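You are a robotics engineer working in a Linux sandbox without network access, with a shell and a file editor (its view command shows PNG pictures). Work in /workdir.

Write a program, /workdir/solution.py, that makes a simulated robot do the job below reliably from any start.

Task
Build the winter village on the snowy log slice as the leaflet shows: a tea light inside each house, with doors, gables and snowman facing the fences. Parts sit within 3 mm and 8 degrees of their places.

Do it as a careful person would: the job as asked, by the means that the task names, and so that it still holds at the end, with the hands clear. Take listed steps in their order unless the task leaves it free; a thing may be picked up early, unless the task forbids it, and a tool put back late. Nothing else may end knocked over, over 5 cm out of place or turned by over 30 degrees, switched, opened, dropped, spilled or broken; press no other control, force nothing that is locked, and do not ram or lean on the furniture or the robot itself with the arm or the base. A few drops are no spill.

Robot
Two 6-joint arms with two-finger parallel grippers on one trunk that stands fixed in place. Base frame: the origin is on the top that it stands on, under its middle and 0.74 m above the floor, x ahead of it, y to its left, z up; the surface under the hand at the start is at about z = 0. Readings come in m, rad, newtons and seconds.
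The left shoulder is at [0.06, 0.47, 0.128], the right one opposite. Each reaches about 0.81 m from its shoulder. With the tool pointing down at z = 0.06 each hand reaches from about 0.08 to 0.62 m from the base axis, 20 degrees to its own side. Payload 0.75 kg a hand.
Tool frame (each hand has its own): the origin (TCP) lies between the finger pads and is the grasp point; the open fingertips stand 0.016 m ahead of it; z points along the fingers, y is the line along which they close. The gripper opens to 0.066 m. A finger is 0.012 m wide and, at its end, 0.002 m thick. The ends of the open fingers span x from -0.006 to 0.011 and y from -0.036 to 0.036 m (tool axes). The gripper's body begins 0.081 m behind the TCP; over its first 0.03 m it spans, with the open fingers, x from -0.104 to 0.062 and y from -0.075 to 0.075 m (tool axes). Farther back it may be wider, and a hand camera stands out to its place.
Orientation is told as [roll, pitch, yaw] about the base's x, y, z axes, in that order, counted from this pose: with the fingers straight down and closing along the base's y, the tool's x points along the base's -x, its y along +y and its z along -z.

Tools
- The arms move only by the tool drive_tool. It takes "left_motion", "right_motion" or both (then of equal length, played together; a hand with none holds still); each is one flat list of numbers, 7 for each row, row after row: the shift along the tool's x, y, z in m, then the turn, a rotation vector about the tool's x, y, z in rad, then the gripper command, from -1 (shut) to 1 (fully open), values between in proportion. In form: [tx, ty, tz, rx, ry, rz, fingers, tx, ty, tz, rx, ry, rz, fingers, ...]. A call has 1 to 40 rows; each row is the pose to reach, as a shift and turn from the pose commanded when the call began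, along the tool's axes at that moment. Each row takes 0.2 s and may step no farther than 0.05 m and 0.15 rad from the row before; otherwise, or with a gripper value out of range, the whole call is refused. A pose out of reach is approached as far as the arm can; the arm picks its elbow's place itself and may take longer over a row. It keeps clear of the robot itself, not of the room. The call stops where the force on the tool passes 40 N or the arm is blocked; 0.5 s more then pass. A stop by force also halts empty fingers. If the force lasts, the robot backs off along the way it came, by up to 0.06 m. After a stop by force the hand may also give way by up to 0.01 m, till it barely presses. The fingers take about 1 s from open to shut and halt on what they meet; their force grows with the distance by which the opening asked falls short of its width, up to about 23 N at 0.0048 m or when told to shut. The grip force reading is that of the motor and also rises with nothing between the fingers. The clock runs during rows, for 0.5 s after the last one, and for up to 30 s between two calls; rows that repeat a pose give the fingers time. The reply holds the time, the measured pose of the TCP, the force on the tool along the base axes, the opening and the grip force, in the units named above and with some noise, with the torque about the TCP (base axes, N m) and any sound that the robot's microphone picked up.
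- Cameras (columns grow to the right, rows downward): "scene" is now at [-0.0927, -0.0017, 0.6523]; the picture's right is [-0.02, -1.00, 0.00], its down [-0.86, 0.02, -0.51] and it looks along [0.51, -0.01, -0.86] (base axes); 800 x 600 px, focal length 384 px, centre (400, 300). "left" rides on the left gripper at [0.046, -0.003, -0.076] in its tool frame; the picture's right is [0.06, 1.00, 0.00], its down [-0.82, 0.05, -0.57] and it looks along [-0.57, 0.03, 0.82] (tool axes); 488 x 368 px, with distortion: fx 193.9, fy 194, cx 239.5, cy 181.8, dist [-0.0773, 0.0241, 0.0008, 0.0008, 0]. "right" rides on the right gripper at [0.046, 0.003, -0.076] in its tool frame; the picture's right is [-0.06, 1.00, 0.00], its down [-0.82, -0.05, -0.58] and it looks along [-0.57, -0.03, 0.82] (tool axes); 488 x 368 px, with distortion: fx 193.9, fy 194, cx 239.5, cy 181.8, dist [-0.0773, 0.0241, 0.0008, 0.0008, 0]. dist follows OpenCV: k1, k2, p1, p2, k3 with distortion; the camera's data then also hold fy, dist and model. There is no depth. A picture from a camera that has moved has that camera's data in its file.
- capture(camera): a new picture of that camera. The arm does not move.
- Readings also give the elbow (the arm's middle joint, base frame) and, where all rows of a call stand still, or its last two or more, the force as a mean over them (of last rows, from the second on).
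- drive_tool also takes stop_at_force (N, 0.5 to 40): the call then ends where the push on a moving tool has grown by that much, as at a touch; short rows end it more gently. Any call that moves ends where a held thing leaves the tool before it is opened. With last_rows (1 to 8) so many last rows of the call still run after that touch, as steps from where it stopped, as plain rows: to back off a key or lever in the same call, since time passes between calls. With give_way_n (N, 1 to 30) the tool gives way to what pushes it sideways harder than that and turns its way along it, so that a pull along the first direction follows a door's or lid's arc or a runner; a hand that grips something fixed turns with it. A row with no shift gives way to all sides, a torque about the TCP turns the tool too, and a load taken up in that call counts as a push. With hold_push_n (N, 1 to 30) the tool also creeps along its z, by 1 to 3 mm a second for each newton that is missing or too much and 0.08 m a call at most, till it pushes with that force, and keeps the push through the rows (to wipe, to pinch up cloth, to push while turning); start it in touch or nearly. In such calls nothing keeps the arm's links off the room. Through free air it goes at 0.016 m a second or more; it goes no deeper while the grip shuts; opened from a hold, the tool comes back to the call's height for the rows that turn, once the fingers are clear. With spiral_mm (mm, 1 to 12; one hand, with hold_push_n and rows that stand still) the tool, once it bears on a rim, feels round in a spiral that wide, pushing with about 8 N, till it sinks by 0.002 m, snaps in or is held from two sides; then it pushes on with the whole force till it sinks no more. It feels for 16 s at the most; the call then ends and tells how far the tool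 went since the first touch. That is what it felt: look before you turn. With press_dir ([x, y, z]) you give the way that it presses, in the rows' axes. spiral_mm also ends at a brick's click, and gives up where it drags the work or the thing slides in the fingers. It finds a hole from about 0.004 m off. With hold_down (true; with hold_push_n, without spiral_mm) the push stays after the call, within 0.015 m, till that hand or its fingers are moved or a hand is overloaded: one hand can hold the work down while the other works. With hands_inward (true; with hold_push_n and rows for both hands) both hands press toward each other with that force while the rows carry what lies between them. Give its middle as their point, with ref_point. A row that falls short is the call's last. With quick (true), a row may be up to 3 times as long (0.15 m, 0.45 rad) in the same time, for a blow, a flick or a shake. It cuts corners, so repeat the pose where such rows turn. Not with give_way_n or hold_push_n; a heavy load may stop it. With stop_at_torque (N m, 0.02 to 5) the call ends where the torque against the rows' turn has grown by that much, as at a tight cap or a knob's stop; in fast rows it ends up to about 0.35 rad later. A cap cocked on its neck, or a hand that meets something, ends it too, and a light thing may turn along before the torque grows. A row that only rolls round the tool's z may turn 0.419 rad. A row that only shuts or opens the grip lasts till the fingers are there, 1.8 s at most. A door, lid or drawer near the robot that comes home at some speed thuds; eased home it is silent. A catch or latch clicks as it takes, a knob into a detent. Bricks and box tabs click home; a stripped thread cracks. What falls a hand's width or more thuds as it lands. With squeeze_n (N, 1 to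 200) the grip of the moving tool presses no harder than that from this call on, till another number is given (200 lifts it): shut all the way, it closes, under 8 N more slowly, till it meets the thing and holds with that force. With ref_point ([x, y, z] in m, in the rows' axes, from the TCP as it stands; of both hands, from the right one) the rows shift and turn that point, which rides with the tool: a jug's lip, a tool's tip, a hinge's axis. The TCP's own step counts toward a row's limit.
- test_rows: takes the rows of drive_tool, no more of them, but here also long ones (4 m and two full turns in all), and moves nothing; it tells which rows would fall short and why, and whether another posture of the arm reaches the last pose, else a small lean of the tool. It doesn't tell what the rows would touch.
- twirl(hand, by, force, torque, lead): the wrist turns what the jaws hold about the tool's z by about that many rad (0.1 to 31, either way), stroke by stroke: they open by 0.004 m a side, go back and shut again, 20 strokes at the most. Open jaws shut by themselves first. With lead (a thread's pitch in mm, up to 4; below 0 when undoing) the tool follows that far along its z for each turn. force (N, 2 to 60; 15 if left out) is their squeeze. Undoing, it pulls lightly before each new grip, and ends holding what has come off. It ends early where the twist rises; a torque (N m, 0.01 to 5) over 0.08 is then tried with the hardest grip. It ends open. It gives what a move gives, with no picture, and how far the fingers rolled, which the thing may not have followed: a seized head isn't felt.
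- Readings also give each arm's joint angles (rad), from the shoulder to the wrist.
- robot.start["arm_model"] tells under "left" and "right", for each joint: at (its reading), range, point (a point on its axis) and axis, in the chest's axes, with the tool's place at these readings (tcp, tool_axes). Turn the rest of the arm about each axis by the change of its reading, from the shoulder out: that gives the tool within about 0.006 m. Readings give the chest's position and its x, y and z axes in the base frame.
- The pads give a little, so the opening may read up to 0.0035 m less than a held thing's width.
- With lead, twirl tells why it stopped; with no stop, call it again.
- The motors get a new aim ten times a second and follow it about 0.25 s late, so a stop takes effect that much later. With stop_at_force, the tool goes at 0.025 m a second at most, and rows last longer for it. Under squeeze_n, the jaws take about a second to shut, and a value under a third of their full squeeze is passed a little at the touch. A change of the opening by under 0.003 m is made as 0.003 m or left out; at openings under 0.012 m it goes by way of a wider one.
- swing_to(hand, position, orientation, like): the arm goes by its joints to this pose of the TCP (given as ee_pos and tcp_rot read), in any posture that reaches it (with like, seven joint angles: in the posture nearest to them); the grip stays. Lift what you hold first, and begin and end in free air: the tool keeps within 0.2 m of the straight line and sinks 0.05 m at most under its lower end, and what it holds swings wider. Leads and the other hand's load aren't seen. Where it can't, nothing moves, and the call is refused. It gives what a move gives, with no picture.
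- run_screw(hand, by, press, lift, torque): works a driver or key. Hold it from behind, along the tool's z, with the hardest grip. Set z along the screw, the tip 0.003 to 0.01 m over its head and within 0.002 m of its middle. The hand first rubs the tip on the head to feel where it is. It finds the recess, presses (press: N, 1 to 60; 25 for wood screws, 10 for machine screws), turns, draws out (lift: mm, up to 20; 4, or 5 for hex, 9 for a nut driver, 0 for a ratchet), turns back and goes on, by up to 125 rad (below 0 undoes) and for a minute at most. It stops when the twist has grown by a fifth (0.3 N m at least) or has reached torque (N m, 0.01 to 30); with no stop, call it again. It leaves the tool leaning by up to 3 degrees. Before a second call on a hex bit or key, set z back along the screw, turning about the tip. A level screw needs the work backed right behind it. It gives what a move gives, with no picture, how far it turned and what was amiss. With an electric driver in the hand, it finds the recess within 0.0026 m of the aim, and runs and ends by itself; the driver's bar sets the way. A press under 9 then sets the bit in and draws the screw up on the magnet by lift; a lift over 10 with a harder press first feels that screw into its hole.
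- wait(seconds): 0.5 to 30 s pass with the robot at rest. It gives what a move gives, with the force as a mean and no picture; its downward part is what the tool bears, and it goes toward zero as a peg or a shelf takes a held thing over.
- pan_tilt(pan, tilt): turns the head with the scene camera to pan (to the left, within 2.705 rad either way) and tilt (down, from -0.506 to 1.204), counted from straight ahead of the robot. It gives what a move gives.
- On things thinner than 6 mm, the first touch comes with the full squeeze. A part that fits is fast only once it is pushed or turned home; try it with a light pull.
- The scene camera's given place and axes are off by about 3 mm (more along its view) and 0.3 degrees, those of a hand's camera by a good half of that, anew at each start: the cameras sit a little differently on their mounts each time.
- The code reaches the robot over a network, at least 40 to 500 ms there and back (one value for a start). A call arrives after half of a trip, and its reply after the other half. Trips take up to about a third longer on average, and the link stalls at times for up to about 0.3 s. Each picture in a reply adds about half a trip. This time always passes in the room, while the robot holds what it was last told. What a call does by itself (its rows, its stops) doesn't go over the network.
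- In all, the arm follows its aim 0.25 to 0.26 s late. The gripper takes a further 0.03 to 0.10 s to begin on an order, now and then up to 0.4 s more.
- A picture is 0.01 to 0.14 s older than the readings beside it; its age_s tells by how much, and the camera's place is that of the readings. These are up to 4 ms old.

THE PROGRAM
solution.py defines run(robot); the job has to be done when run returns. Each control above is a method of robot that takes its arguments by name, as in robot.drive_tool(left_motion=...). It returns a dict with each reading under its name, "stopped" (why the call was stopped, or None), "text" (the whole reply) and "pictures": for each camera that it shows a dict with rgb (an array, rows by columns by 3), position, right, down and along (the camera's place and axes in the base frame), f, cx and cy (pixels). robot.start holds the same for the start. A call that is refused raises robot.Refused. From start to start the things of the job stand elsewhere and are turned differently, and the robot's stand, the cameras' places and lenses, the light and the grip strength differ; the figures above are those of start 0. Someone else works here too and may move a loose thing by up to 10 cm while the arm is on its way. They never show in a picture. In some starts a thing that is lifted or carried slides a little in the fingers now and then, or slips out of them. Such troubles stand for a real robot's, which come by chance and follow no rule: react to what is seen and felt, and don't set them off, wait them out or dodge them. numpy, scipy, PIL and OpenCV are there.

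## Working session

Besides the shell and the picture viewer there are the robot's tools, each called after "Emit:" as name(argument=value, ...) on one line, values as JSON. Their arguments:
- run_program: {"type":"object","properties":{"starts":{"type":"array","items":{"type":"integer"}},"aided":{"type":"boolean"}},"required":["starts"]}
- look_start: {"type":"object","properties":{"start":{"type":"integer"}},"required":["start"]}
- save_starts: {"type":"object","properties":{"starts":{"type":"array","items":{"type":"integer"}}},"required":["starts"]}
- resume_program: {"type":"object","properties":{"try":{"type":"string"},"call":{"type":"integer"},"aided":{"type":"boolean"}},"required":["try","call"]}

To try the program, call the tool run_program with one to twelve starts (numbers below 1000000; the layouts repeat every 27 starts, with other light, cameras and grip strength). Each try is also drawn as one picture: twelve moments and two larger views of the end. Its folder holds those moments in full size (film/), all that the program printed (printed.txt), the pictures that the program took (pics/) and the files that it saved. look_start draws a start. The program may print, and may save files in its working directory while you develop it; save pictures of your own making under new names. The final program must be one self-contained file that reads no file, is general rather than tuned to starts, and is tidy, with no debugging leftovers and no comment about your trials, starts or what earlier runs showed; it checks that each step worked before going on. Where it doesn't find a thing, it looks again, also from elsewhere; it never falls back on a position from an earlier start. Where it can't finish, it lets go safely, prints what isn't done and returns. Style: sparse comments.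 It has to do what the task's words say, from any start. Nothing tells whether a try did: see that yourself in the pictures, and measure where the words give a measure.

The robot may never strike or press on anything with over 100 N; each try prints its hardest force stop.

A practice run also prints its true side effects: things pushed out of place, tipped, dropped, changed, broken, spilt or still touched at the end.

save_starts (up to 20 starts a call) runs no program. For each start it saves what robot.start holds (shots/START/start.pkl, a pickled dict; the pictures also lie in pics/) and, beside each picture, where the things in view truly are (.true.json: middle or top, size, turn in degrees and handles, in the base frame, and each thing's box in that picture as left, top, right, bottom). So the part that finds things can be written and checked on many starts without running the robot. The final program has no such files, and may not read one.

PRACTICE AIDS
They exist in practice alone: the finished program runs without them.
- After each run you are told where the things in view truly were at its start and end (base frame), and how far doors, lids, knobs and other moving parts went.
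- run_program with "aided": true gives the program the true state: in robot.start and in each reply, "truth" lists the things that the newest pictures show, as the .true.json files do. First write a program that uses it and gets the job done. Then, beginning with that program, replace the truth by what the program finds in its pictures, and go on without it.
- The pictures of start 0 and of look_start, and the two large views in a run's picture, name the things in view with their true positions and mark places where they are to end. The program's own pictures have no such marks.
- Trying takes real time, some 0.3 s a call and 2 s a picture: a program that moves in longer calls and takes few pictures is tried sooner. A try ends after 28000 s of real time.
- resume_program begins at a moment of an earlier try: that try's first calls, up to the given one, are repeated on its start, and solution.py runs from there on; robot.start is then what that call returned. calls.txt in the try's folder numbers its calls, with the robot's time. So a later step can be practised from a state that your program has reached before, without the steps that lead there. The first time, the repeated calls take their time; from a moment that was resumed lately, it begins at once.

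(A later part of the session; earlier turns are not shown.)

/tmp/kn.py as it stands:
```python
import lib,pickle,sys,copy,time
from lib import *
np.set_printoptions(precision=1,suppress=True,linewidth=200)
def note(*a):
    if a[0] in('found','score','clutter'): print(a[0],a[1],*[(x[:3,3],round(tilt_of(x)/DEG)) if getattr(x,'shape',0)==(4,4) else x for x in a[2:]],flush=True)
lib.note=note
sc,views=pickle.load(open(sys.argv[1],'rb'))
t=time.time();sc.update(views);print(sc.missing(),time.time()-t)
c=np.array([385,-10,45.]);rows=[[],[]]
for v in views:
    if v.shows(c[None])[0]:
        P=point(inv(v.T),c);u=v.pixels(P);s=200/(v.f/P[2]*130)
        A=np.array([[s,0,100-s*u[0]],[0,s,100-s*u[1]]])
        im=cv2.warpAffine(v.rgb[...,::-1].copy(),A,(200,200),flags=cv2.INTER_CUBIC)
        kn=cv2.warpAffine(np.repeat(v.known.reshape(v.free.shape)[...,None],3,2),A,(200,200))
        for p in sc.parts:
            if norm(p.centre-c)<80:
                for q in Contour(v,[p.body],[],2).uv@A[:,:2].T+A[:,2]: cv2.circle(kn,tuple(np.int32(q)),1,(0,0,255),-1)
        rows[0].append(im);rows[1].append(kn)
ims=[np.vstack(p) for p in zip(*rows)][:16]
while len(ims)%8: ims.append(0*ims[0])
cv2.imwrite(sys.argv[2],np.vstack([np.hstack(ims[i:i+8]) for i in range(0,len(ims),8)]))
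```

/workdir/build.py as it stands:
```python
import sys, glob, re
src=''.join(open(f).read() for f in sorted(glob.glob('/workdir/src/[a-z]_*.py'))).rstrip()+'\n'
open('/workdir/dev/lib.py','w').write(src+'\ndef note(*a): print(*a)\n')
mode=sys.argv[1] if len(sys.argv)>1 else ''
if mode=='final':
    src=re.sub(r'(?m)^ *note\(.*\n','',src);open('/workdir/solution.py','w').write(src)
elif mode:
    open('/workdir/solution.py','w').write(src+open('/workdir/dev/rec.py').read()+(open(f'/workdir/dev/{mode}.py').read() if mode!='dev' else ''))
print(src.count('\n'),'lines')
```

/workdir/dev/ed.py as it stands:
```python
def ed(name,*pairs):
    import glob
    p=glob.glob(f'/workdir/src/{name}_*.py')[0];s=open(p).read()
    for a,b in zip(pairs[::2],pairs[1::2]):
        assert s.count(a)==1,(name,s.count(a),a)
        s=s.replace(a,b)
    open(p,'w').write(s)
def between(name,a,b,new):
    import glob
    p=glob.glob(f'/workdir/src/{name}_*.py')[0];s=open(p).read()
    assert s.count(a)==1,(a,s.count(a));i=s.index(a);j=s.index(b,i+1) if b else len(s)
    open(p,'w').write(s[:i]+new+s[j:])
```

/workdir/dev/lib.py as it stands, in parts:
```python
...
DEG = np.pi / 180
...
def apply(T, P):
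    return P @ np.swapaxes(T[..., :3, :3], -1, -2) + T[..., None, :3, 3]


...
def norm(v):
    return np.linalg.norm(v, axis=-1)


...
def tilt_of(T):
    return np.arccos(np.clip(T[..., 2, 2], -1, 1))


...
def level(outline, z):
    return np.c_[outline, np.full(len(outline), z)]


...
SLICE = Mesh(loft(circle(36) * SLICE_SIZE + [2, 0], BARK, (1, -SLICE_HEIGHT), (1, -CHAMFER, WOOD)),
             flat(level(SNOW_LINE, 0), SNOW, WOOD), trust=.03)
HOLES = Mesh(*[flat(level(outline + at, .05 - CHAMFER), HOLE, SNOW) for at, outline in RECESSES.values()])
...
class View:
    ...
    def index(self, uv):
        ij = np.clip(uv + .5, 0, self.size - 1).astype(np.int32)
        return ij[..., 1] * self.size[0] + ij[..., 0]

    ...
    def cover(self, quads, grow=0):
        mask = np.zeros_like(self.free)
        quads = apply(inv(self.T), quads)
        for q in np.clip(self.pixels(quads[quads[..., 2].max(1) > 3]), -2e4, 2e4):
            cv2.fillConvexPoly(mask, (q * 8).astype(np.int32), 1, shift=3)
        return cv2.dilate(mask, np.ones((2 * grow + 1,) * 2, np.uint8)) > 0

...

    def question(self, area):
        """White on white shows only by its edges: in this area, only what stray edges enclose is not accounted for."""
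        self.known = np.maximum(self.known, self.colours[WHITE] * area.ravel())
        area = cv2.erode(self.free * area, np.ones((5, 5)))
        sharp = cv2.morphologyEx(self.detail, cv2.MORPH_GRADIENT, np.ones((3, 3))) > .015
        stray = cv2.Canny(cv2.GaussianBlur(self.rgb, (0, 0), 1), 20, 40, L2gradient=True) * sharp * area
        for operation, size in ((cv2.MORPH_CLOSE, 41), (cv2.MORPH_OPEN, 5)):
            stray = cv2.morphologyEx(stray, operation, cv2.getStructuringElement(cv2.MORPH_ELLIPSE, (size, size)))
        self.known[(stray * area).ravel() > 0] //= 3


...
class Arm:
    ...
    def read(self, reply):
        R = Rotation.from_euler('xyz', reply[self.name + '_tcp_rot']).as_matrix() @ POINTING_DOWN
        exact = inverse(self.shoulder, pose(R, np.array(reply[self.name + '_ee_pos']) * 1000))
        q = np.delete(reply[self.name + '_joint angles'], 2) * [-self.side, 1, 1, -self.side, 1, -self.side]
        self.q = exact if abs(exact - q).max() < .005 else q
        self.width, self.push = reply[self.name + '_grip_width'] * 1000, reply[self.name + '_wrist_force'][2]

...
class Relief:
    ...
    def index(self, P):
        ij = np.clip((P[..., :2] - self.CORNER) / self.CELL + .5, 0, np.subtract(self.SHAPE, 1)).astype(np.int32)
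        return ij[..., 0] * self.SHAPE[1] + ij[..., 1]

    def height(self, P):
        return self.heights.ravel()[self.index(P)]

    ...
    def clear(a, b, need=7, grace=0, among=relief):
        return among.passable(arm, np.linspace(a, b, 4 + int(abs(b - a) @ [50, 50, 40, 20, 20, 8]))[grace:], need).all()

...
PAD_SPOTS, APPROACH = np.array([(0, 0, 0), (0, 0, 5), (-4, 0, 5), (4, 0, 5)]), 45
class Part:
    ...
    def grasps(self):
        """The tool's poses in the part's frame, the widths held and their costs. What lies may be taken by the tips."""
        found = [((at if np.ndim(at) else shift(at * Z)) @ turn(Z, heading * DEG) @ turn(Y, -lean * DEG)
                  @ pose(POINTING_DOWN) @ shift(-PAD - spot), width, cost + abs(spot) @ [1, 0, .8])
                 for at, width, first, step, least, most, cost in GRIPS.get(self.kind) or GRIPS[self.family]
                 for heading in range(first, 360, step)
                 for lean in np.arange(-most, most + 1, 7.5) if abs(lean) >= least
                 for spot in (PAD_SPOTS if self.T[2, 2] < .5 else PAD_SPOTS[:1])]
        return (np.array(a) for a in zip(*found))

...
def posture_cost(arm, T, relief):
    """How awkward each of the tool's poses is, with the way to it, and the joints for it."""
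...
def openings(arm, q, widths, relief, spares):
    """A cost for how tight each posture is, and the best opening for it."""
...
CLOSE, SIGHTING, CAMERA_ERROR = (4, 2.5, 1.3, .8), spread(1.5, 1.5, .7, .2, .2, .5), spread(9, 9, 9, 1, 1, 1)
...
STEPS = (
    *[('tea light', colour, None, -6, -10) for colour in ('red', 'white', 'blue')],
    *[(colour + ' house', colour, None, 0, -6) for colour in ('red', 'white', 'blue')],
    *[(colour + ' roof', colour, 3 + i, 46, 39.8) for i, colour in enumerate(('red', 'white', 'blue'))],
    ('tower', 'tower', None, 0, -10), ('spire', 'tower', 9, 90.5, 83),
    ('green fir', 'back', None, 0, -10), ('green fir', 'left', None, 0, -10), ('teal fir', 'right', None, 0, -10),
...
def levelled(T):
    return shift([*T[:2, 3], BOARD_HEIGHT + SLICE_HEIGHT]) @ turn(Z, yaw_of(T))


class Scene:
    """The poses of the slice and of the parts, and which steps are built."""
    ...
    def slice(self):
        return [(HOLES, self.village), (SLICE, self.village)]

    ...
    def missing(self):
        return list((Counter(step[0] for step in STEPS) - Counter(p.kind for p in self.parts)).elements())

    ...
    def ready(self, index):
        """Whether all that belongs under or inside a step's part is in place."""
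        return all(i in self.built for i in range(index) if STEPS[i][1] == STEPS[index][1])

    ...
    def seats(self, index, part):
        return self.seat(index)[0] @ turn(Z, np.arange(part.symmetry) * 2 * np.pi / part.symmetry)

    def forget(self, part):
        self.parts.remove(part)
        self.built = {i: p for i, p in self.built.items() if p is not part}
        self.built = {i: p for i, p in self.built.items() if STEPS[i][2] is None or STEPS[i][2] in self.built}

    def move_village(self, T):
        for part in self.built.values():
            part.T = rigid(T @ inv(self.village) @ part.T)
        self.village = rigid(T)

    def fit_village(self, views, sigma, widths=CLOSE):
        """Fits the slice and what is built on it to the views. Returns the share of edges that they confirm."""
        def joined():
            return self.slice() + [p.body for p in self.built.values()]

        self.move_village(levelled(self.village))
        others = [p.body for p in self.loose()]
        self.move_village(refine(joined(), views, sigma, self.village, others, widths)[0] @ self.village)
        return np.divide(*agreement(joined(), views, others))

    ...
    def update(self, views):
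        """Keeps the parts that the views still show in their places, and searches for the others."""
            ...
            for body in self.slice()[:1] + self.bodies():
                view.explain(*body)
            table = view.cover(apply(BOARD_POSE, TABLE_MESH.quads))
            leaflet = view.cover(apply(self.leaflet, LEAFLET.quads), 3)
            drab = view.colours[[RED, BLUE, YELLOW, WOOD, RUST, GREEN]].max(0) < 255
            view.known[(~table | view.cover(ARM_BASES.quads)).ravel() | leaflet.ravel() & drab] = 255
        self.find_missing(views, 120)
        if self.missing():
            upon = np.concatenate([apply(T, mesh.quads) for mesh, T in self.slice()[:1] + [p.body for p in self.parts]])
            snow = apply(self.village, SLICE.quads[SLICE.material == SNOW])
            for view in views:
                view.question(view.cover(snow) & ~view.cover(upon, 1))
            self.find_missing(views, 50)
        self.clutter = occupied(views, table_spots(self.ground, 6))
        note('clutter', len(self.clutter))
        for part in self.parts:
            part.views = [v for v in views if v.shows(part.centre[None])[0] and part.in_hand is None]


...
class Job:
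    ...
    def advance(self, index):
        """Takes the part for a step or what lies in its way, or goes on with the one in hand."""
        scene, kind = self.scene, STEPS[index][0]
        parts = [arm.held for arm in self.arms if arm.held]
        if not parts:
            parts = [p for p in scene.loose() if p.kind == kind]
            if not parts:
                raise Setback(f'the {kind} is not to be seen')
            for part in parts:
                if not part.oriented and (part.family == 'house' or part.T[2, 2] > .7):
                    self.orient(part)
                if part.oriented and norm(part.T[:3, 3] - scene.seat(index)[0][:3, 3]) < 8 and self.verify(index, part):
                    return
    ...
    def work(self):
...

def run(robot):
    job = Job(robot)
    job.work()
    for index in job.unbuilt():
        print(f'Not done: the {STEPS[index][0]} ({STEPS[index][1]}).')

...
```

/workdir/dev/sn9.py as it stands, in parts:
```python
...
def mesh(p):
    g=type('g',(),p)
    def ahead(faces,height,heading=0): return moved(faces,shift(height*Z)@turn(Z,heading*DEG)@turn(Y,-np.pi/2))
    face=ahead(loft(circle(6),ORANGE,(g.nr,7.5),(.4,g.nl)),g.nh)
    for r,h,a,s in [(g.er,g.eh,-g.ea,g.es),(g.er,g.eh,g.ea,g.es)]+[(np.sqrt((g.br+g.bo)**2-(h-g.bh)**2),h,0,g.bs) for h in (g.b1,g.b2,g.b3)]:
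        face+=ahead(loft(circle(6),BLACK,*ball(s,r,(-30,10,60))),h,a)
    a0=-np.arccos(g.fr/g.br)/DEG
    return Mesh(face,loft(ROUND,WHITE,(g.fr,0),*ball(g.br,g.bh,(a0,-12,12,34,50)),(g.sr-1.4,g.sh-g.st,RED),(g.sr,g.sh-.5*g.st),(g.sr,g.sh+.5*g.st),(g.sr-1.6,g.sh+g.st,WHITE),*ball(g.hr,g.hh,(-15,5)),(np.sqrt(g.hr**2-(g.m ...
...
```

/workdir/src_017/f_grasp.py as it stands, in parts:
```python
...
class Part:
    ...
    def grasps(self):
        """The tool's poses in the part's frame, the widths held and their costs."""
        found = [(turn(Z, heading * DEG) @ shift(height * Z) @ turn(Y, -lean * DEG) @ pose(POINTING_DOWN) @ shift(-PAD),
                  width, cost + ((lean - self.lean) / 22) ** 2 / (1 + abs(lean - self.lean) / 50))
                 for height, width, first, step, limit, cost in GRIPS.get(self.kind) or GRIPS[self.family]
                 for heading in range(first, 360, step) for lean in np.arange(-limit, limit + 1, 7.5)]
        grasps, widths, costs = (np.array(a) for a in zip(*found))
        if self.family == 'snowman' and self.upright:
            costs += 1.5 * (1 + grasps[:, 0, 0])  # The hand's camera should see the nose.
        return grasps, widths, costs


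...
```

```bash
cd /workdir; grep "PLAN\|Setback" runs/030_start183/log.txt | sed -n 1,26p | cut -c1-200; diff src_031/f_grasp.py src/f_grasp.py; diff <(sed -n '/^def posture_cost/,/^def openings/p' runs/030_start183/solution.py) <(sed -n '/^def posture_cost/,/^def openings/p' src/f_grasp.py);  diff <(sed -n '/    def plan/,/    def advance/p' runs/030_start183/solution.py) <(sed -n '/    def plan/,/    def advance/p' src/h_job.py); grep "PLAN 15\|Setback" runs/027_start185/log.txt | cut -c1-200
```

```text
[38] PLAN 0 tea light 2.63 True left 57.00 49.00 <137.9 131.4 30.0 yaw -63.1 tilt 0.0> <349.9 85.4 62.0 yaw -60.0 tilt 0.0>
[47] PLAN 0 tea light 1.49 True left 34.80 48.80 <139.2 132.5 54.4 yaw -63.7 tilt 0.7> <349.8 85.5 61.5 yaw -60.0 tilt 1.0>
[63] PLAN 1 tea light 3.13 True left 57.00 49.00 <130.7 266.0 30.3 yaw -3.1 tilt 7.5> <389.0 10.7 61.8 yaw -60.0 tilt 7.4>
[72] PLAN 1 tea light 1.80 True left 34.80 48.80 <131.6 266.9 53.7 yaw -3.0 tilt 7.3> <388.9 10.8 61.3 yaw -60.0 tilt 6.5>
[89] PLAN 2 tea light 9.35 False left 57.00 49.00 <225.3 417.5 34.1 yaw -45.3 tilt 19.2> <120.5 134.4 28.9 yaw -85.0 tilt 15.0>
[98] PLAN 2 tea light 7.79 False left 34.80 48.80 <230.9 423.0 58.5 yaw -45.3 tilt 22.6> <120.7 133.4 28.1 yaw -85.0 tilt 15.1>
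[108] PLAN 2 tea light 11.21 False left 57.00 49.00 <120.2 139.3 30.3 yaw -84.7 tilt 0.0> <120.3 137.0 30.0 yaw -85.0 tilt 0.0>
[117] PLAN 2 tea light 10.05 False left 34.80 48.80 <119.3 141.5 52.3 yaw -84.1 tilt 0.5> <120.1 137.1 28.4 yaw -85.0 tilt 1.0>
[127] PLAN 2 tea light 13.71 False left 57.00 49.00 <120.4 137.6 30.2 yaw -84.3 tilt 0.0> <120.3 137.0 30.0 yaw -85.0 tilt 0.0>
[137] PLAN 2 tea light 12.55 False left 34.80 48.80 <119.1 140.0 53.2 yaw -83.6 tilt 0.3> <120.1 137.2 28.7 yaw -85.0 tilt 0.7>
[147] PLAN 2 tea light 16.21 False left 57.00 49.00 <119.4 137.9 30.1 yaw -85.1 tilt 0.0> <120.3 137.0 30.0 yaw -85.0 tilt 0.0>
[157] PLAN 2 tea light 15.05 False left 34.80 48.80 <119.7 139.2 54.4 yaw -84.1 tilt 0.7> <120.2 136.3 30.1 yaw -85.0 tilt 0.6>
[167] PLAN 2 tea light 18.71 False left 57.00 49.00 <121.1 138.7 30.2 yaw -85.3 tilt 0.0> <120.3 137.0 30.0 yaw -85.0 tilt 0.0>
[177] PLAN 2 tea light 17.55 False left 34.80 48.80 <120.9 140.7 54.7 yaw -84.6 tilt 0.7> <120.2 136.6 29.9 yaw -85.0 tilt 0.7>
[187] PLAN 2 tea light 21.21 False left 57.00 49.00 <120.6 138.2 30.2 yaw -84.1 tilt 0.0> <120.3 137.0 30.0 yaw -85.0 tilt 0.0>
[196] PLAN 2 tea light 20.05 False left 34.80 48.80 <119.7 141.7 54.5 yaw -83.3 tilt 0.9> <120.1 138.2 29.7 yaw -85.0 tilt 1.2>
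[206] PLAN 2 tea light 23.71 False left 57.00 49.00 <119.0 138.0 30.2 yaw -84.4 tilt 0.0> <120.3 137.0 30.0 yaw -85.0 tilt 0.0>
[217] PLAN 2 tea light 22.55 False left 34.80 48.80 <118.0 141.6 54.1 yaw -83.8 tilt 1.3> <120.0 138.2 29.4 yaw -85.0 tilt 1.6>
Setback: stopped in row 9 (left hand): the held thing left the tool; the commanded pose is now the measured one
[256] PLAN 2 tea light 3.95 True right 57.00 49.00 <120.3 138.5 30.4 yaw 90.8 tilt 15.0> <346.2 -93.8 62.5 yaw 89.9 tilt 15.0>
[258] PLAN 2 tea light 4.71 True left 57.00 49.00 <121.2 198.0 30.1 yaw 9.0 tilt 22.5> <345.5 -92.9 62.4 yaw -60.1 tilt 22.5>
[269] PLAN 2 tea light 3.42 True left 34.80 48.80 <122.8 200.1 54.2 yaw 9.3 tilt 22.2> <345.7 -93.7 61.6 yaw -60.3 tilt 21.7>
[287] PLAN 3 red house 2.96 True left 66.00 62.00 <459.7 424.8 52.2 yaw 64.7 tilt 10.6> <350.0 88.4 81.0 yaw 0.0 tilt 7.3>
[296] PLAN 3 red house 1.59 True left 48.30 62.30 <454.0 425.2 72.4 yaw 63.8 tilt 10.2> <349.4 88.4 79.8 yaw -0.3 tilt 7.4>
[315] PLAN 4 white house 3.68 True left 66.00 62.00 <400.8 280.1 57.2 yaw -89.4 tilt 14.9> <388.8 11.9 81.0 yaw 0.1 tilt 15.0>
[324] PLAN 4 white house 2.08 True left 48.30 62.30 <398.9 282.6 80.1 yaw -90.2 tilt 14.7> <387.8 12.0 79.8 yaw -0.2 tilt 14.5>
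[507] PLAN 15 snowman 18.89 False right 40.60 32.60 <73.0 -78.0 22.1 yaw 73.3 tilt 55.2> <402.2 -492.4 54.8 yaw -80.0 tilt 45.0>
[517] PLAN 15 snowman 9.62 False right 18.60 32.60 <71.2 -75.9 45.7 yaw 73.1 tilt 55.9> <402.1 -493.1 53.7 yaw -79.8 tilt 47.0>
[529] PLAN 15 snowman 4.51 True right 47.40 34.40 <395.6 -479.9 34.3 yaw -152.2 tilt 7.5> <310.5 21.5 66.8 yaw 15.2 tilt 6.9>
[539] PLAN 15 snowman 2.58 True right 25.90 34.90 <394.3 -479.8 57.7 yaw -153.6 tilt 8.2> <311.3 21.5 66.0 yaw 14.5 tilt 7.1>
```

```bash
cd /workdir; sed -n 1,45p runs/030_start183/log.txt | grep -v score | cut -c1-160; sed -n '/^Setback/,/PLAN/p' runs/030_start183/log.txt | head -40 | cut -c1-160; diff runs/030_start183/solution.py solution.py | grep -c '^[<>]'
```

```text
[4] board [-0.6 2.8 0.0 0.0 0.0 -0.0] 1
[4] find village 0.90 <328.4 0.1 42.0 yaw -0.1 tilt 0.0>
[20] cal left [0.1 -0.4 -0.1 -2.4 -0.9 -0.8] [0.5 -0.5 -0.2] [-1.5 4.3 -0.3] res [0.6]
[20] cal left [0.5 -0.2 -0.1 -2.6 -1.2 -0.5] [-0.4 -1.5 -3.2] [-0.9 4.4 0.3] res [0.9 0.8]
[20] cal left [0.6 -0.3 0.0 -2.6 -1.1 -0.5] [-0.3 -1.9 -3.7] [-0.7 2.8 0.3] res [1.0 0.7 0.5]
[20] cal left [0.7 -0.2 -0.0 -2.7 -1.1 -0.3] [-0.2 -1.6 -4.0] [-1.8 1.9 0.4] res [1.2 0.7 0.3 0.7]
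[20] cal left [0.9 0.0 -0.1 -2.6 -1.2 -0.1] [0.0 -0.8 -5.0] [-3.9 1.8 0.7] res [1.1 0.6 0.5 0.6 1.2]
[20] cal left [0.9 0.1 -0.0 -2.7 -1.4 -0.2] [0.0 -0.4 -5.4] [-3.9 2.2 1.1] res [1.1 0.4 0.5 0.6 1.1 0.7]
[20] cal left [0.9 0.1 -0.1 -2.7 -1.3 -0.2] [-0.0 -0.5 -5.4] [-4.0 2.2 1.2] res [1.1 0.5 0.4 0.5 1.1 0.7 0.7]
[20] cal left [0.9 0.1 -0.0 -2.7 -1.3 -0.2] [-0.0 -0.5 -5.4] [-3.8 2.2 1.1] res [1.1 0.4 0.5 0.6 1.1 0.8 0.8 0.8]
[20] cal left [0.9 0.1 -0.0 -2.7 -1.3 -0.2] [-0.0 -0.4 -5.3] [-3.8 2.2 1.2] res [0.8 0.4 0.5 0.4 0.9 0.7 0.6 0.8]
[37] cal right [-0.5 -0.3 -0.0 4.0 -1.5 -1.0] [-0.6 -0.6 0.0] [-0.3 -5.4 -0.4] res [0.7]
[37] cal right [-0.4 -0.2 -0.1 3.8 -1.5 -0.9] [0.2 -1.1 -0.6] [0.6 -6.5 -0.6] res [0.8 0.7]
[37] cal right [-0.5 -0.3 -0.0 3.7 -1.4 -0.9] [0.0 -1.3 -0.6] [0.4 -6.0 -0.6] res [0.8 0.9 0.6]
[37] cal right [-0.8 -0.3 -0.0 3.8 -1.3 -1.2] [-0.2 -1.3 -0.6] [-1.9 -4.3 -0.5] res [1.1 1.0 0.7 0.6]
[37] cal right [-0.9 -0.2 -0.0 3.8 -1.4 -1.3] [-0.3 -1.0 -1.0] [-3.2 -4.0 -0.3] res [1.0 1.0 0.7 0.6 0.8]
[37] cal right [-1.0 -0.2 -0.2 3.6 -1.3 -1.4] [-0.3 -1.1 -1.0] [-4.0 -3.5 -0.8] res [1.2 1.0 0.8 0.6 0.6 1.2]
[37] cal right [-1.0 -0.2 -0.2 3.6 -1.3 -1.4] [-0.5 -1.2 -0.9] [-4.3 -3.3 -0.8] res [1.1 1.0 0.9 0.7 0.5 1.0 1.0]
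[37] cal right [-1.0 -0.1 -0.2 3.6 -1.3 -1.4] [-0.4 -1.1 -0.8] [-4.8 -3.2 -0.8] res [1.1 1.0 0.9 0.7 0.5 1.1 1.0 0.8]
[37] cal right [-1.0 -0.2 -0.2 3.6 -1.3 -1.4] [-0.4 -1.1 -0.8] [-5.0 -3.1 -0.8] res [1.0 0.9 0.8 0.4 0.3 0.9 0.9 0.8]
[38] find village 0.91 <328.4 0.1 42.0 yaw -0.0 tilt 0.0>
[38] found white roof <394.1 -248.1 12.1 yaw 105.4 tilt 0.0>
[38] found blue house <371.5 354.7 12.1 yaw -123.6 tilt 0.0>
[38] found white house <400.5 281.4 12.0 yaw 90.3 tilt 0.0>
[38] found blue roof <280.0 -348.2 12.1 yaw -89.0 tilt 0.0>
[38] found tower <358.5 218.2 11.9 yaw -90.4 tilt 0.0>
[38] found red house <458.7 410.4 9.8 yaw 64.1 tilt 16.7>
Setback: stopped in row 9 (left hand): the held thing left the tool; the commanded pose is now the measured one
[218] 
[222] find village 0.86 <328.2 -0.0 42.0 yaw -0.0 tilt 0.0>
[256] find village 0.79 <328.3 0.0 42.1 yaw -0.1 tilt 0.0>
[256] keep white roof 0.72 619.41
[256] keep blue house 0.71 853.00
[256] keep white house 0.72 775.94
[256] keep blue roof 0.75 449.54
[256] keep tower 0.74 743.25
[256] keep red house 0.75 483.65
[256] keep red roof 0.72 408.17
[256] keep tea light 0.59 212.85
[256] keep tea light 0.58 211.27
[256] keep green fir 0.40 102.16
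[256] keep spire 0.61 312.52
[256] keep teal fir 0.51 97.41
[256] keep green fir 0.41 102.10
[256] keep fence 0.45 698.51
[256] keep fence 0.44 533.40
[256] keep lamp 0.48 250.34
[256] keep snowman 0.55 296.43
[256] SEATED tea light [0.5 -0.0 -0.6 -1.3 -0.5 0.8] 0.60 [0.3 -0.0 -0.1 -0.1 -0.0 0.9] 0.58
[256] SEATED tea light [-0.0 0.3 -1.4 -0.1 -0.7 0.9] 0.61 [-0.1 0.3 -0.2 0.0 0.0 1.0] 0.59
[256] score tea light 1750.08
[256] found tea light <120.3 138.3 0.0 yaw 60.8 tilt 0.0>
[256] clutter 208
[256] PLAN 2 tea light 3.95 True right 57.00 49.00 <120.3 138.5 30.4 yaw 90.8 tilt 15.0> <346.2 -93.8 62.5 yaw 89.9 tilt 15.0>
10
```

```bash
cd /workdir; cat dev/py; cat > /tmp/rp.py <<'E'
import pickle,sys,types
src=open('/workdir/runs/030_start183/solution.py').read()
src=src[:src.index('def run(robot)')]
lib=types.ModuleType('lib');sys.modules['lib']=lib;exec(src,lib.__dict__)
from lib import *
lib.note=lambda *a:None
np.set_printoptions(precision=3,suppress=True,linewidth=200)
class R:
    Refused=KeyboardInterrupt
    def __init__(s,d):
        s.f=open(f'/workdir/runs/{d}/rec.pkl','rb');s.start=pickle.load(s.f)[2];s.n=0
    def __getattr__(s,n):
        def call(**k):
            m,kk,r,_=pickle.load(s.f);s.n+=1;assert m==n,(m,n,s.n);return r
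        return call
r=R('030_start183');job=Job(r)
pl=Job.plan
def plan(self,part):
    if r.n>100 and part.in_hand is None:
        sc=self.scene
        print(r.n,part.oriented,part.step,sc.ready(part.step),list(sc.built),part.T)
        for p in sc.parts: print(p.kind,p.T[:3,3],p.in_hand is None)
        relief=sc.relief(part);seats=sc.seats(part.step,part);print(seats[0])
        grasps,widths,own=part.grasps()
        for arm in self.arms:
            c,q=posture_cost(arm,part.T@grasps,relief);print(arm.name,np.sort(c)[:3],arm.held)
            c,q=posture_cost(arm,seats[0]@grasps,relief);ok=c<np.inf;print(np.sort(c)[:3],np.sort(openings(arm,q[ok],widths[ok],relief,(6,9,14))[0])[:3])
        print(relief.height(level(np.mgrid[280:420:10,-160:-20:10].reshape(2,-1).T,0)).reshape(14,14).round())
        sys.exit()
    return pl(self,part)
Job.plan=plan
job.work()
E
dev/py /tmp/rp.py
```

```text
#!/usr/bin/env bash
export OMP_NUM_THREADS=1 OPENBLAS_NUM_THREADS=1
cd /workdir/dev; PYTHONPATH=/workdir/dev:$PYTHONPATH exec python "$@"
107 True 2 True [0, 1] [[  0.169  -0.986  -0.    119.955]
 [  0.986   0.169   0.    142.245]
 [ -0.     -0.      1.      0.26 ]
 [  0.      0.      0.      1.   ]]
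white roof [ 394.148 -248.093   12.123] True
blue house [371.498 354.729  12.051] True
white house [400.536 281.415  11.995] True
blue roof [ 280.034 -348.227   12.137] True
tower [358.513 218.154  11.875] True
red house [458.678 410.441   9.754] True
red roof [ 465.563 -376.636   12.068] True
tea light [387.865  12.108  28.786] True
tea light [348.582  87.786  29.025] True
green fir [320.106 276.433  12.009] True
spire [ 430.305 -185.248   12.02 ] True
teal fir [ 286.52  -263.883   11.999] True
green fir [436.083 212.625  12.005] True
fence [ 209.688 -255.292   11.997] True
tea light [119.955 142.245   0.26 ] True
fence [ 209.637 -345.57    12.001] True
lamp [ 320.062 -205.374   11.977] True
snowman [ 143.321 -161.055   16.871] True
[[  1.      0.002   0.003 346.003]
 [ -0.002   1.      0.    -93.844]
 [ -0.003  -0.      1.     29.031]
 [  0.      0.      0.      1.   ]]
left [0.073 0.074 0.08 ] None
[0.648 0.651 0.655] [inf inf inf]
right [0.43  0.435 0.438] None
[0.024 0.025 0.027] [1.357 1.357 1.357]
[[12. 12. 12. 42. 42. 42. 42. 42. 42. 42. 42. 42. 42. 42.]
 [12. 12. 42. 42. 42. 42. 42. 42. 42. 42. 42. 42. 42. 42.]
 [12. 12. 42. 42. 42. 42. 42. 42. 42. 42. 42. 42. 42. 42.]
 [12. 42. 42. 42. 42. 42. 42. 42. 42. 42. 42. 42. 42. 42.]
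 [12. 42. 42. 42. 42. 42. 42. 42. 42. 42. 42. 42. 42. 42.]
 [12. 42. 42. 42. 42. 42. 42. 42. 42. 42. 42. 42. 42. 42.]
 [12. 42. 42. 42. 42. 42. 42. 42. 42. 42. 42. 42. 42. 42.]
 [12. 42. 42. 42. 42. 42. 42. 42. 42. 42. 42. 42. 42. 42.]
 [12. 12. 42. 42. 42. 42. 42. 42. 42. 42. 42. 42. 42. 42.]
 [12. 12. 42. 42. 42. 42. 42. 42. 42. 42. 42. 42. 42. 42.]
 [12. 12. 12. 42. 42. 42. 42. 42. 42. 42. 42. 42. 42. 42.]
 [12. 12. 12. 12. 42. 42. 42. 42. 42. 42. 42. 42. 42. 42.]
 [12. 12. 12. 12. 12. 42. 42. 42. 42. 42. 42. 42. 42. 42.]
 [12. 12. 12. 12. 12. 12. 42. 42. 42. 42. 42. 42. 42. 42.]]
```

```bash
cd /workdir; cat src/e_space.py; grep "village" runs/030_start183/log.txt | head -12
```

```text
# ---------------------------------------------------------------- free space

class Relief:
    """The height of whatever stands at each place, also widened by several margins."""
    CELL, CORNER, SHAPE, MARGINS = 1.5, np.array([-90, -720]), (560, 960), (0, 1.5, 3, 4.5, 7.5, 12)

    def __init__(self, heights, overhangs):
        self.heights, self.overhangs = heights, overhangs

    @classmethod
    def of_room(cls, board, village, leaflet):
        cells = level(np.indices(cls.SHAPE).reshape(2, -1).T * cls.CELL + cls.CORNER, 0)

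        def within(frame, xs, ys):
            x, y, _ = apply(inv(frame), cells).T
            return (x > xs[0]) & (x < xs[1]) & (y > ys[0]) & (y < ys[1])

        base = np.hypot(cells[:, 0] - 60, abs(cells[:, 1]) - 470)
        layers = [within(board, BOARD_X, BOARD_Y) * BOARD_HEIGHT, *[within(board, *r) * RACK_HEIGHT for r in RACKS],
                  (norm((apply(inv(village), cells)[:, :2] - [2, 0]) / SLICE_SIZE) < 1) * (BOARD_HEIGHT + SLICE_HEIGHT),
                  within(leaflet, (0, 180), (-170, 170)) * np.minimum(1.73 * (cells[:, 0] - leaflet[0, 3]), 265),
                  within(leaflet, (0, 180), (-212, 212)) * 4, np.interp(base, (58, 60, 114, 115), (220, 95, 95, 0)),
                  (~within(BOARD_POSE, (-999, 340), (-999, 640)) | (norm(cells) < 55)) * 900]
        return cls(np.max(layers, 0).reshape(cls.SHAPE).astype(np.float32), [(leaflet @ SHEET[0], SHEET[1]), WINDOW])

    def index(self, P):
        ij = np.clip((P[..., :2] - self.CORNER) / self.CELL + .5, 0, np.subtract(self.SHAPE, 1)).astype(np.int32)
        return ij[..., 0] * self.SHAPE[1] + ij[..., 1]

    def height(self, P):
        return self.heights.ravel()[self.index(P)]

    def resting(self, mesh, T):
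        return shift((self.height(T[:3, 3]) - apply(T, mesh.corners)[:, 2].min()) * Z) @ T

    def including(self, bodies):
        heights = self.heights.copy()
        for mesh, T in bodies:
            P = apply(T, mesh.skin)
            np.maximum.at(heights.ravel(), self.index(P), P[:, 2])
        return Relief(cv2.morphologyEx(heights, cv2.MORPH_CLOSE, np.ones((3, 3))), self.overhangs)

    def flooded(self):
        """As if a tall part might stand anywhere."""
        return Relief(np.maximum(self.heights, 110), self.overhangs)

    def shrunk(self):
        return Relief(cv2.erode(self.heights, np.ones((2, 2))) - 2.5, self.overhangs)

    @cached_property
    def widened(self):
        sizes = [2 * round(m / self.CELL) + 1 for m in self.MARGINS]
        return [cv2.dilate(self.heights, cv2.getStructuringElement(cv2.MORPH_ELLIPSE, (k, k))).ravel() for k in sizes]

    def headroom(self, P):
        """For each set of points the least distance from what overhangs the table."""
        gap, far = np.full(P.shape[:-1], 99.), P[..., 0] > 460
        for T, half in self.overhangs:
            gap[far] = np.minimum(gap[far], norm(np.maximum(abs(apply(inv(T), P[far])) - half, 0)))
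        return gap.min(-1)

    def clearance(self, P, above):
        """For each set of points the widest margin by which all stay clear, or -1."""
        at, z = self.index(P), P[..., 2] - above
        margin = np.max([np.where((z > h[at]).all(-1), m, -1) for m, h in zip(self.MARGINS, self.widened)], 0)
        return np.clip(self.headroom(P) - above / 2, -1, margin)

    def room(self, arm, q, opening, above=1.5):
        """How clear the hand stays in each posture; -1 where it touches anything or the arm itself."""
        room = np.full(len(q), -1.)
        ok = np.flatnonzero(leeway(q) > -.05)
        if len(ok):
            q = q[ok]
            T = arm.tool(q)
            hand, wrist = apply(T, HAND_POINTS), point(T, -WRIST * Z)
            elbow = arm.shoulder + point(turn(Z, q[:, 0]) @ turn(Y, q[:, 1] + ELBOW_BEND), UPPER_ARM * Z)
            apart = distance_to(hand[:, HAND_POINTS[:, 2] > -150], arm.shoulder[None], elbow) > 50
            fingers = apply(T, both(FINGER_POINTS, np.broadcast_to(opening, len(room))[ok]))
            forearm = np.linspace(elbow, wrist, 8, axis=1)
            clear = np.minimum(self.clearance(fingers, above), self.clearance(hand, above + 6) - 3)
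            room[ok] = np.where(apart & (self.clearance(forearm, 55) > 10), np.maximum(clear, -1), -1)
        return room

    def passable(self, arm, q, need=7):
        """Whether the hand and what it holds stay that clear in each posture."""
        ok = self.room(arm, q, max(arm.width, arm.opening), 1 + need) >= need
        if arm.held is not None and need and ok.any():
            ok[ok] = self.clearance(apply(arm.tool(q[ok]) @ arm.held.in_hand, arm.held.mesh.corners), 10) >= need
        return ok


def distance_to(P, a, b):
    """The least distance of each set of points from its segment."""
    P, d = P - a[:, None], (b - a)[:, None]
    return norm(P - d * np.clip((P * d).sum(-1) / (d * d).sum(-1), 0, 1)[..., None]).min(1)


def backed(T, distance):
    """The tool's pose drawn back as steeply as its fingers allow."""
    across = T[..., :3, 1]
    return shift(distance * unit(Z - across * across[..., 2:])) @ T


def raised(arm, q, height):
    T = arm.tool(q)
    up = arm.joints(backed(T, height))
    if abs(up - q).max() < .9:
        return up
    return q - SHOULDER * height / max(norm(T[:2, 3] - arm.shoulder[:2]), 300)


def route(arm, goal, relief):
    """Postures that lead to the goal: up, across and down, else by random detours."""
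    def clear(a, b, need=7, grace=0, among=relief):
        return among.passable(arm, np.linspace(a, b, 4 + int(abs(b - a) @ [50, 50, 40, 20, 20, 8]))[grace:], need).all()

    if not np.isfinite(goal).all():
        raise Setback('a pose is out of reach')
    starts, ends = ([[q, raised(arm, q, height)] for height in (0, 20, 45, 75, 110, 150)] for q in (arm.q, goal))
    starts = [way for way in starts if clear(*way, 0, 2)] or starts[:3]
    ends = [way for way in ends if clear(*way, 0)]
    for among in (relief.flooded(), relief):
        for up, down in sorted(np.ndindex(len(starts), len(ends)), key=sum):
            if clear(starts[up][1], ends[down][1], among=among):
                return starts[up][1:] + ends[down][::-1]
    trees, home = (starts[-2:], ends[-2:]), arm.pointing_down(330, 300, 230)
    for attempt in range(400 if ends else 0):
        mine, other = trees[attempt % 2], trees[1 - attempt % 2]
        way = mine[RANDOM.integers(len(mine))]
        q = way[-1] + RANDOM.random() * RANDOM.uniform(.3, 1, 6) * (home - way[-1]) + RANDOM.normal(0, .08, 6)
        if clear(q, q) and clear(way[-1], q, 1 if len(way) == 2 else 7, attempt // 25):
            mine.append(way + [q])
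            nearest = min(other, key=lambda way: norm(way[-1] - q) + (len(way) == 2))
            if clear(q, nearest[-1]):
                start, end = (nearest, mine[-1]) if attempt % 2 else (mine[-1], nearest)
                return start[1:] + end[::-1]
    arm.awkward.append(goal)
    raise Setback('no free way for the hand')


[4] find village 0.90 <328.4 0.1 42.0 yaw -0.1 tilt 0.0>
[38] find village 0.91 <328.4 0.1 42.0 yaw -0.0 tilt 0.0>
[49] village [328.2 -0.3 42.4 0.0 0.2 -0.1] 0.91
[52] village [328.3 -0.7 42.6 0.0 0.2 -0.1] 0.91
[59] village [328.3 -0.5 42.2 0.0 0.2 -0.0] 0.90
[63] village [328.2 0.2 41.7 -0.0 0.2 -0.0] 0.91
[74] village [328.4 0.0 43.0 -0.0 0.2 -0.0] 0.86
[79] village [328.3 -0.1 42.8 0.0 0.1 -0.1] 0.88
[85] village [328.3 -0.3 42.6 0.0 0.2 -0.1] 0.85
[89] village [328.3 0.2 39.0 -0.0 0.2 -0.1] 0.91
[222] find village 0.86 <328.2 -0.0 42.0 yaw -0.0 tilt 0.0>
[256] find village 0.79 <328.3 0.0 42.1 yaw -0.1 tilt 0.0>
```

```bash
cd /workdir; cat > /tmp/e.py <<'E'
from ed import *
ed('g','''    def fit_village(self, views, sigma, widths=CLOSE):''','''    def level(self):
        """Takes back the tilt and height that a camera's errors have lent the slice."""
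        self.move_village(levelled(self.village))

    def fit_village(self, views, sigma, widths=CLOSE):''',
'''        self.move_village(levelled(self.village))
        others =''','''        self.level()
        others =''',
'''            upon = np.concatenate([apply(T, mesh.quads) for mesh, T in self.slice()[:1] + [p.body for p in self.parts]])
            snow = apply(self.village, SLICE.quads[SLICE.material == SNOW])
            for view in views:
                view.question(view.cover(snow) & ~view.cover(upon, 1))
''','''            upon = np.concatenate([np.zeros((0, 4, 3))] + [apply(p.T, p.mesh.quads) for p in self.parts])
            snow, holes = apply(self.village, SLICE.quads[SLICE.material == SNOW]), apply(self.village, HOLES.quads)
            for view in views:
                bare = ~view.cover(upon, 1)
                view.question(bare & view.cover(snow) & ~view.cover(holes, 1), bare & view.cover(holes))
''')
ed('c','''    def question(self, area):
        """White on white shows only by its edges: in this area, only what stray edges enclose is not accounted for."""
        self.known = np.maximum(self.known, self.colours[WHITE] * area.ravel())
        area = cv2.erode(self.free * area, np.ones((5, 5)))
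        sharp = cv2.morphologyEx(self.detail, cv2.MORPH_GRADIENT, np.ones((3, 3))) > .015
        stray = cv2.Canny(cv2.GaussianBlur(self.rgb, (0, 0), 1), 20, 40, L2gradient=True) * sharp * area
''','''    def question(self, snow, holes):
        """White parts pass for snow. Marks as not accounted for what stray edges enclose, and white in the holes."""
        self.known = np.maximum(self.known, self.colours[WHITE] * snow.ravel())
        snow, holes = (cv2.erode(self.free * area, np.ones((5, 5))) for area in (snow, holes))
        self.known = np.where(holes.ravel(), self.colours[[HOLE, WOOD, BARK]].max(0), self.known)
        sharp = cv2.morphologyEx(self.detail, cv2.MORPH_GRADIENT, np.ones((3, 3))) > .015
        stray = cv2.Canny(cv2.GaussianBlur(self.rgb, (0, 0), 1), 20, 40, L2gradient=True) * sharp * snow
''','self.known[(stray * area).ravel() > 0] //= 3','self.known[(stray * snow).ravel() > 0] //= 3')
ed('h','''        scene, kind = self.scene, STEPS[index][0]
        parts =''','''        scene, kind = self.scene, STEPS[index][0]
        scene.level()
        parts =''')
ed('f','''        """The tool's poses in the part's frame, the widths held and their costs. What lies may be taken by the tips."""
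        found =''','''        """The tool's poses in the part's frame, the widths held and their costs."""
        def spots(at):
            """What lies may be taken by the tips, though not at a brim."""
            return PAD_SPOTS[:1] if self.T[2, 2] >= .5 or self.family == 'light' and at > 15 else PAD_SPOTS

        found =''','''                 for lean in np.arange(-most, most + 1, 7.5) if abs(lean) >= least
                 for spot in (PAD_SPOTS if self.T[2, 2] < .5 else PAD_SPOTS[:1])]''','''                 for lean in np.arange(-most, most + 1, 7.5) if abs(lean) >= least
                 for spot in spots(at)]''')
E
dev/py /tmp/e.py; python build.py x3; for n in 106 131 187 213 243; do echo $n; dev/py /tmp/kn.py /tmp/st_033_start312_$n.pkl /tmp/a$n.png; done
```

```text
2065 lines
106
score tea light 1774.0745407036754
found tea light (array([388.6,  12.3,  30.8]), 2)
clutter 251
[] 4.442777395248413
131
score tea light 1869.861159704789
found tea light (array([388.5,  12.3,  30.8]), 2)
clutter 204
[] 6.439001798629761
187
score tea light 1211.8040009963916
score tea light 432.68122539959637
found tea light (array([389.3,  12.6,  31.9]), 2)
found tea light (array([401.8, -35.6,  57.5]), 112)
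clutter 227
[] 6.004308700561523
213
score tea light 1579.1191787140317
score tea light 682.3700740959305
found tea light (array([389.3,  12.9,  32.1]), 3)
found tea light (array([401.5, -35.6,  57.7]), 114)
clutter 210
[] 8.50496506690979
243
score tea light 747.7253616193668
score tea light 296.90930259513635
found tea light (array([389.2,  12.5,  31.3]), 2)
found tea light (array([401.6, -35. ,  57.5]), 112)
clutter 170
[] 5.487447738647461
```

```bash
cd /workdir; cat > /tmp/fg.py <<'E'
import lib,pickle,sys,copy,time
from lib import *
np.set_printoptions(precision=1,suppress=True,linewidth=200)
sco=[]
def note(*a):
    if a[0]=='score': sco.append(round(a[2]))
lib.note=note
for f in sys.argv[1:]:
    sc,views=pickle.load(open(f,'rb'));sc.update(views);print(f,len(sc.built),sc.missing())
    if len(sc.built)>10:
        for i in range(6,18):
            if i==9: continue
            parts,built=list(sc.parts),dict(sc.built);p=built[i];sc.forget(p);sco.clear()
            sc.update(views);new=[q for q in sc.parts if q not in parts]
            print('  ',p.kind,sco,[(q.kind,round(norm(q.centre-p.centre),1),round(tilt_of(q.T)/DEG)) for q in new],flush=True)
            sc.parts,sc.built=parts,built
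    else:
        base=Scene.missing
        for k in ('tea light','green fir','teal fir','lamp','snowman','fence','spire','white roof','tower'):
            parts=list(sc.parts);sco.clear()
            Scene.missing=lambda s:[k]*(len(s.parts)<=len(parts))
            sc.update(views);new=[q for q in sc.parts if q not in parts]
            print('   extra',k,sco,[(q.kind,q.centre,round(tilt_of(q.T)/DEG)) for q in new],flush=True)
            sc.parts=parts
        Scene.missing=base
E
(dev/py /tmp/fg.py /tmp/st_033_start308_717.pkl /tmp/st_033_start309_671.pkl /tmp/st_033_start311_644.pkl /tmp/st_033_start313_648.pkl > /tmp/o1.txt 2>&1 &  dev/py /tmp/fg.py /tmp/st_033_start3{08,09,11,12,13}_37.pkl /tmp/st_033_start308_286.pkl /tmp/st_033_start309_271.pkl > /tmp/o2.txt 2>&1; wait); cat /tmp/o1.txt; grep -v '\[\] \[\]' /tmp/o2.txt
```

```text
/tmp/st_033_start308_717.pkl 18 []
   red roof [] []
   white roof [] []
   blue roof [] []
   spire [] []
   green fir [1013] [('green fir', np.float64(1.5), 1)]
   green fir [3021] [('green fir', np.float64(1.2), 0)]
   teal fir [1787] [('teal fir', np.float64(0.3), 1)]
   lamp [276] [('lamp', np.float64(0.5), 0)]
   snowman [] []
   fence [] []
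   fence [] []
/tmp/st_033_start309_671.pkl 18 []
   red roof [] []
   white roof [] []
   blue roof [] []
   spire [] []
   green fir [1216] [('green fir', np.float64(1.6), 1)]
   green fir [3180] [('green fir', np.float64(1.2), 1)]
   teal fir [1626] [('teal fir', np.float64(0.7), 1)]
   lamp [205] [('lamp', np.float64(0.4), 0)]
   snowman [] []
   fence [] []
   fence [] []
/tmp/st_033_start311_644.pkl 18 []
   red roof [] []
   white roof [] []
   blue roof [] []
   spire [] []
   green fir [1231] [('green fir', np.float64(2.1), 1)]
   green fir [3137] [('green fir', np.float64(1.0), 0)]
   teal fir [1803] [('teal fir', np.float64(1.3), 3)]
   lamp [375] [('lamp', np.float64(0.4), 1)]
   snowman [] []
   fence [] []
   fence [] []
/tmp/st_033_start313_648.pkl 18 []
   red roof [] []
   white roof [] []
   blue roof [] []
   spire [] []
   green fir [971] [('green fir', np.float64(0.9), 1)]
   green fir [2637] [('green fir', np.float64(0.9), 1)]
   teal fir [1673] [('teal fir', np.float64(1.1), 1)]
   lamp [212] [('lamp', np.float64(0.4), 1)]
   snowman [] []
   fence [] []
   fence [] []
/tmp/st_033_start308_37.pkl 0 []
/tmp/st_033_start309_37.pkl 0 []
/tmp/st_033_start311_37.pkl 0 []
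/tmp/st_033_start312_37.pkl 0 []
/tmp/st_033_start313_37.pkl 0 []
/tmp/st_033_start308_286.pkl 6 []
/tmp/st_033_start309_271.pkl 6 []
```

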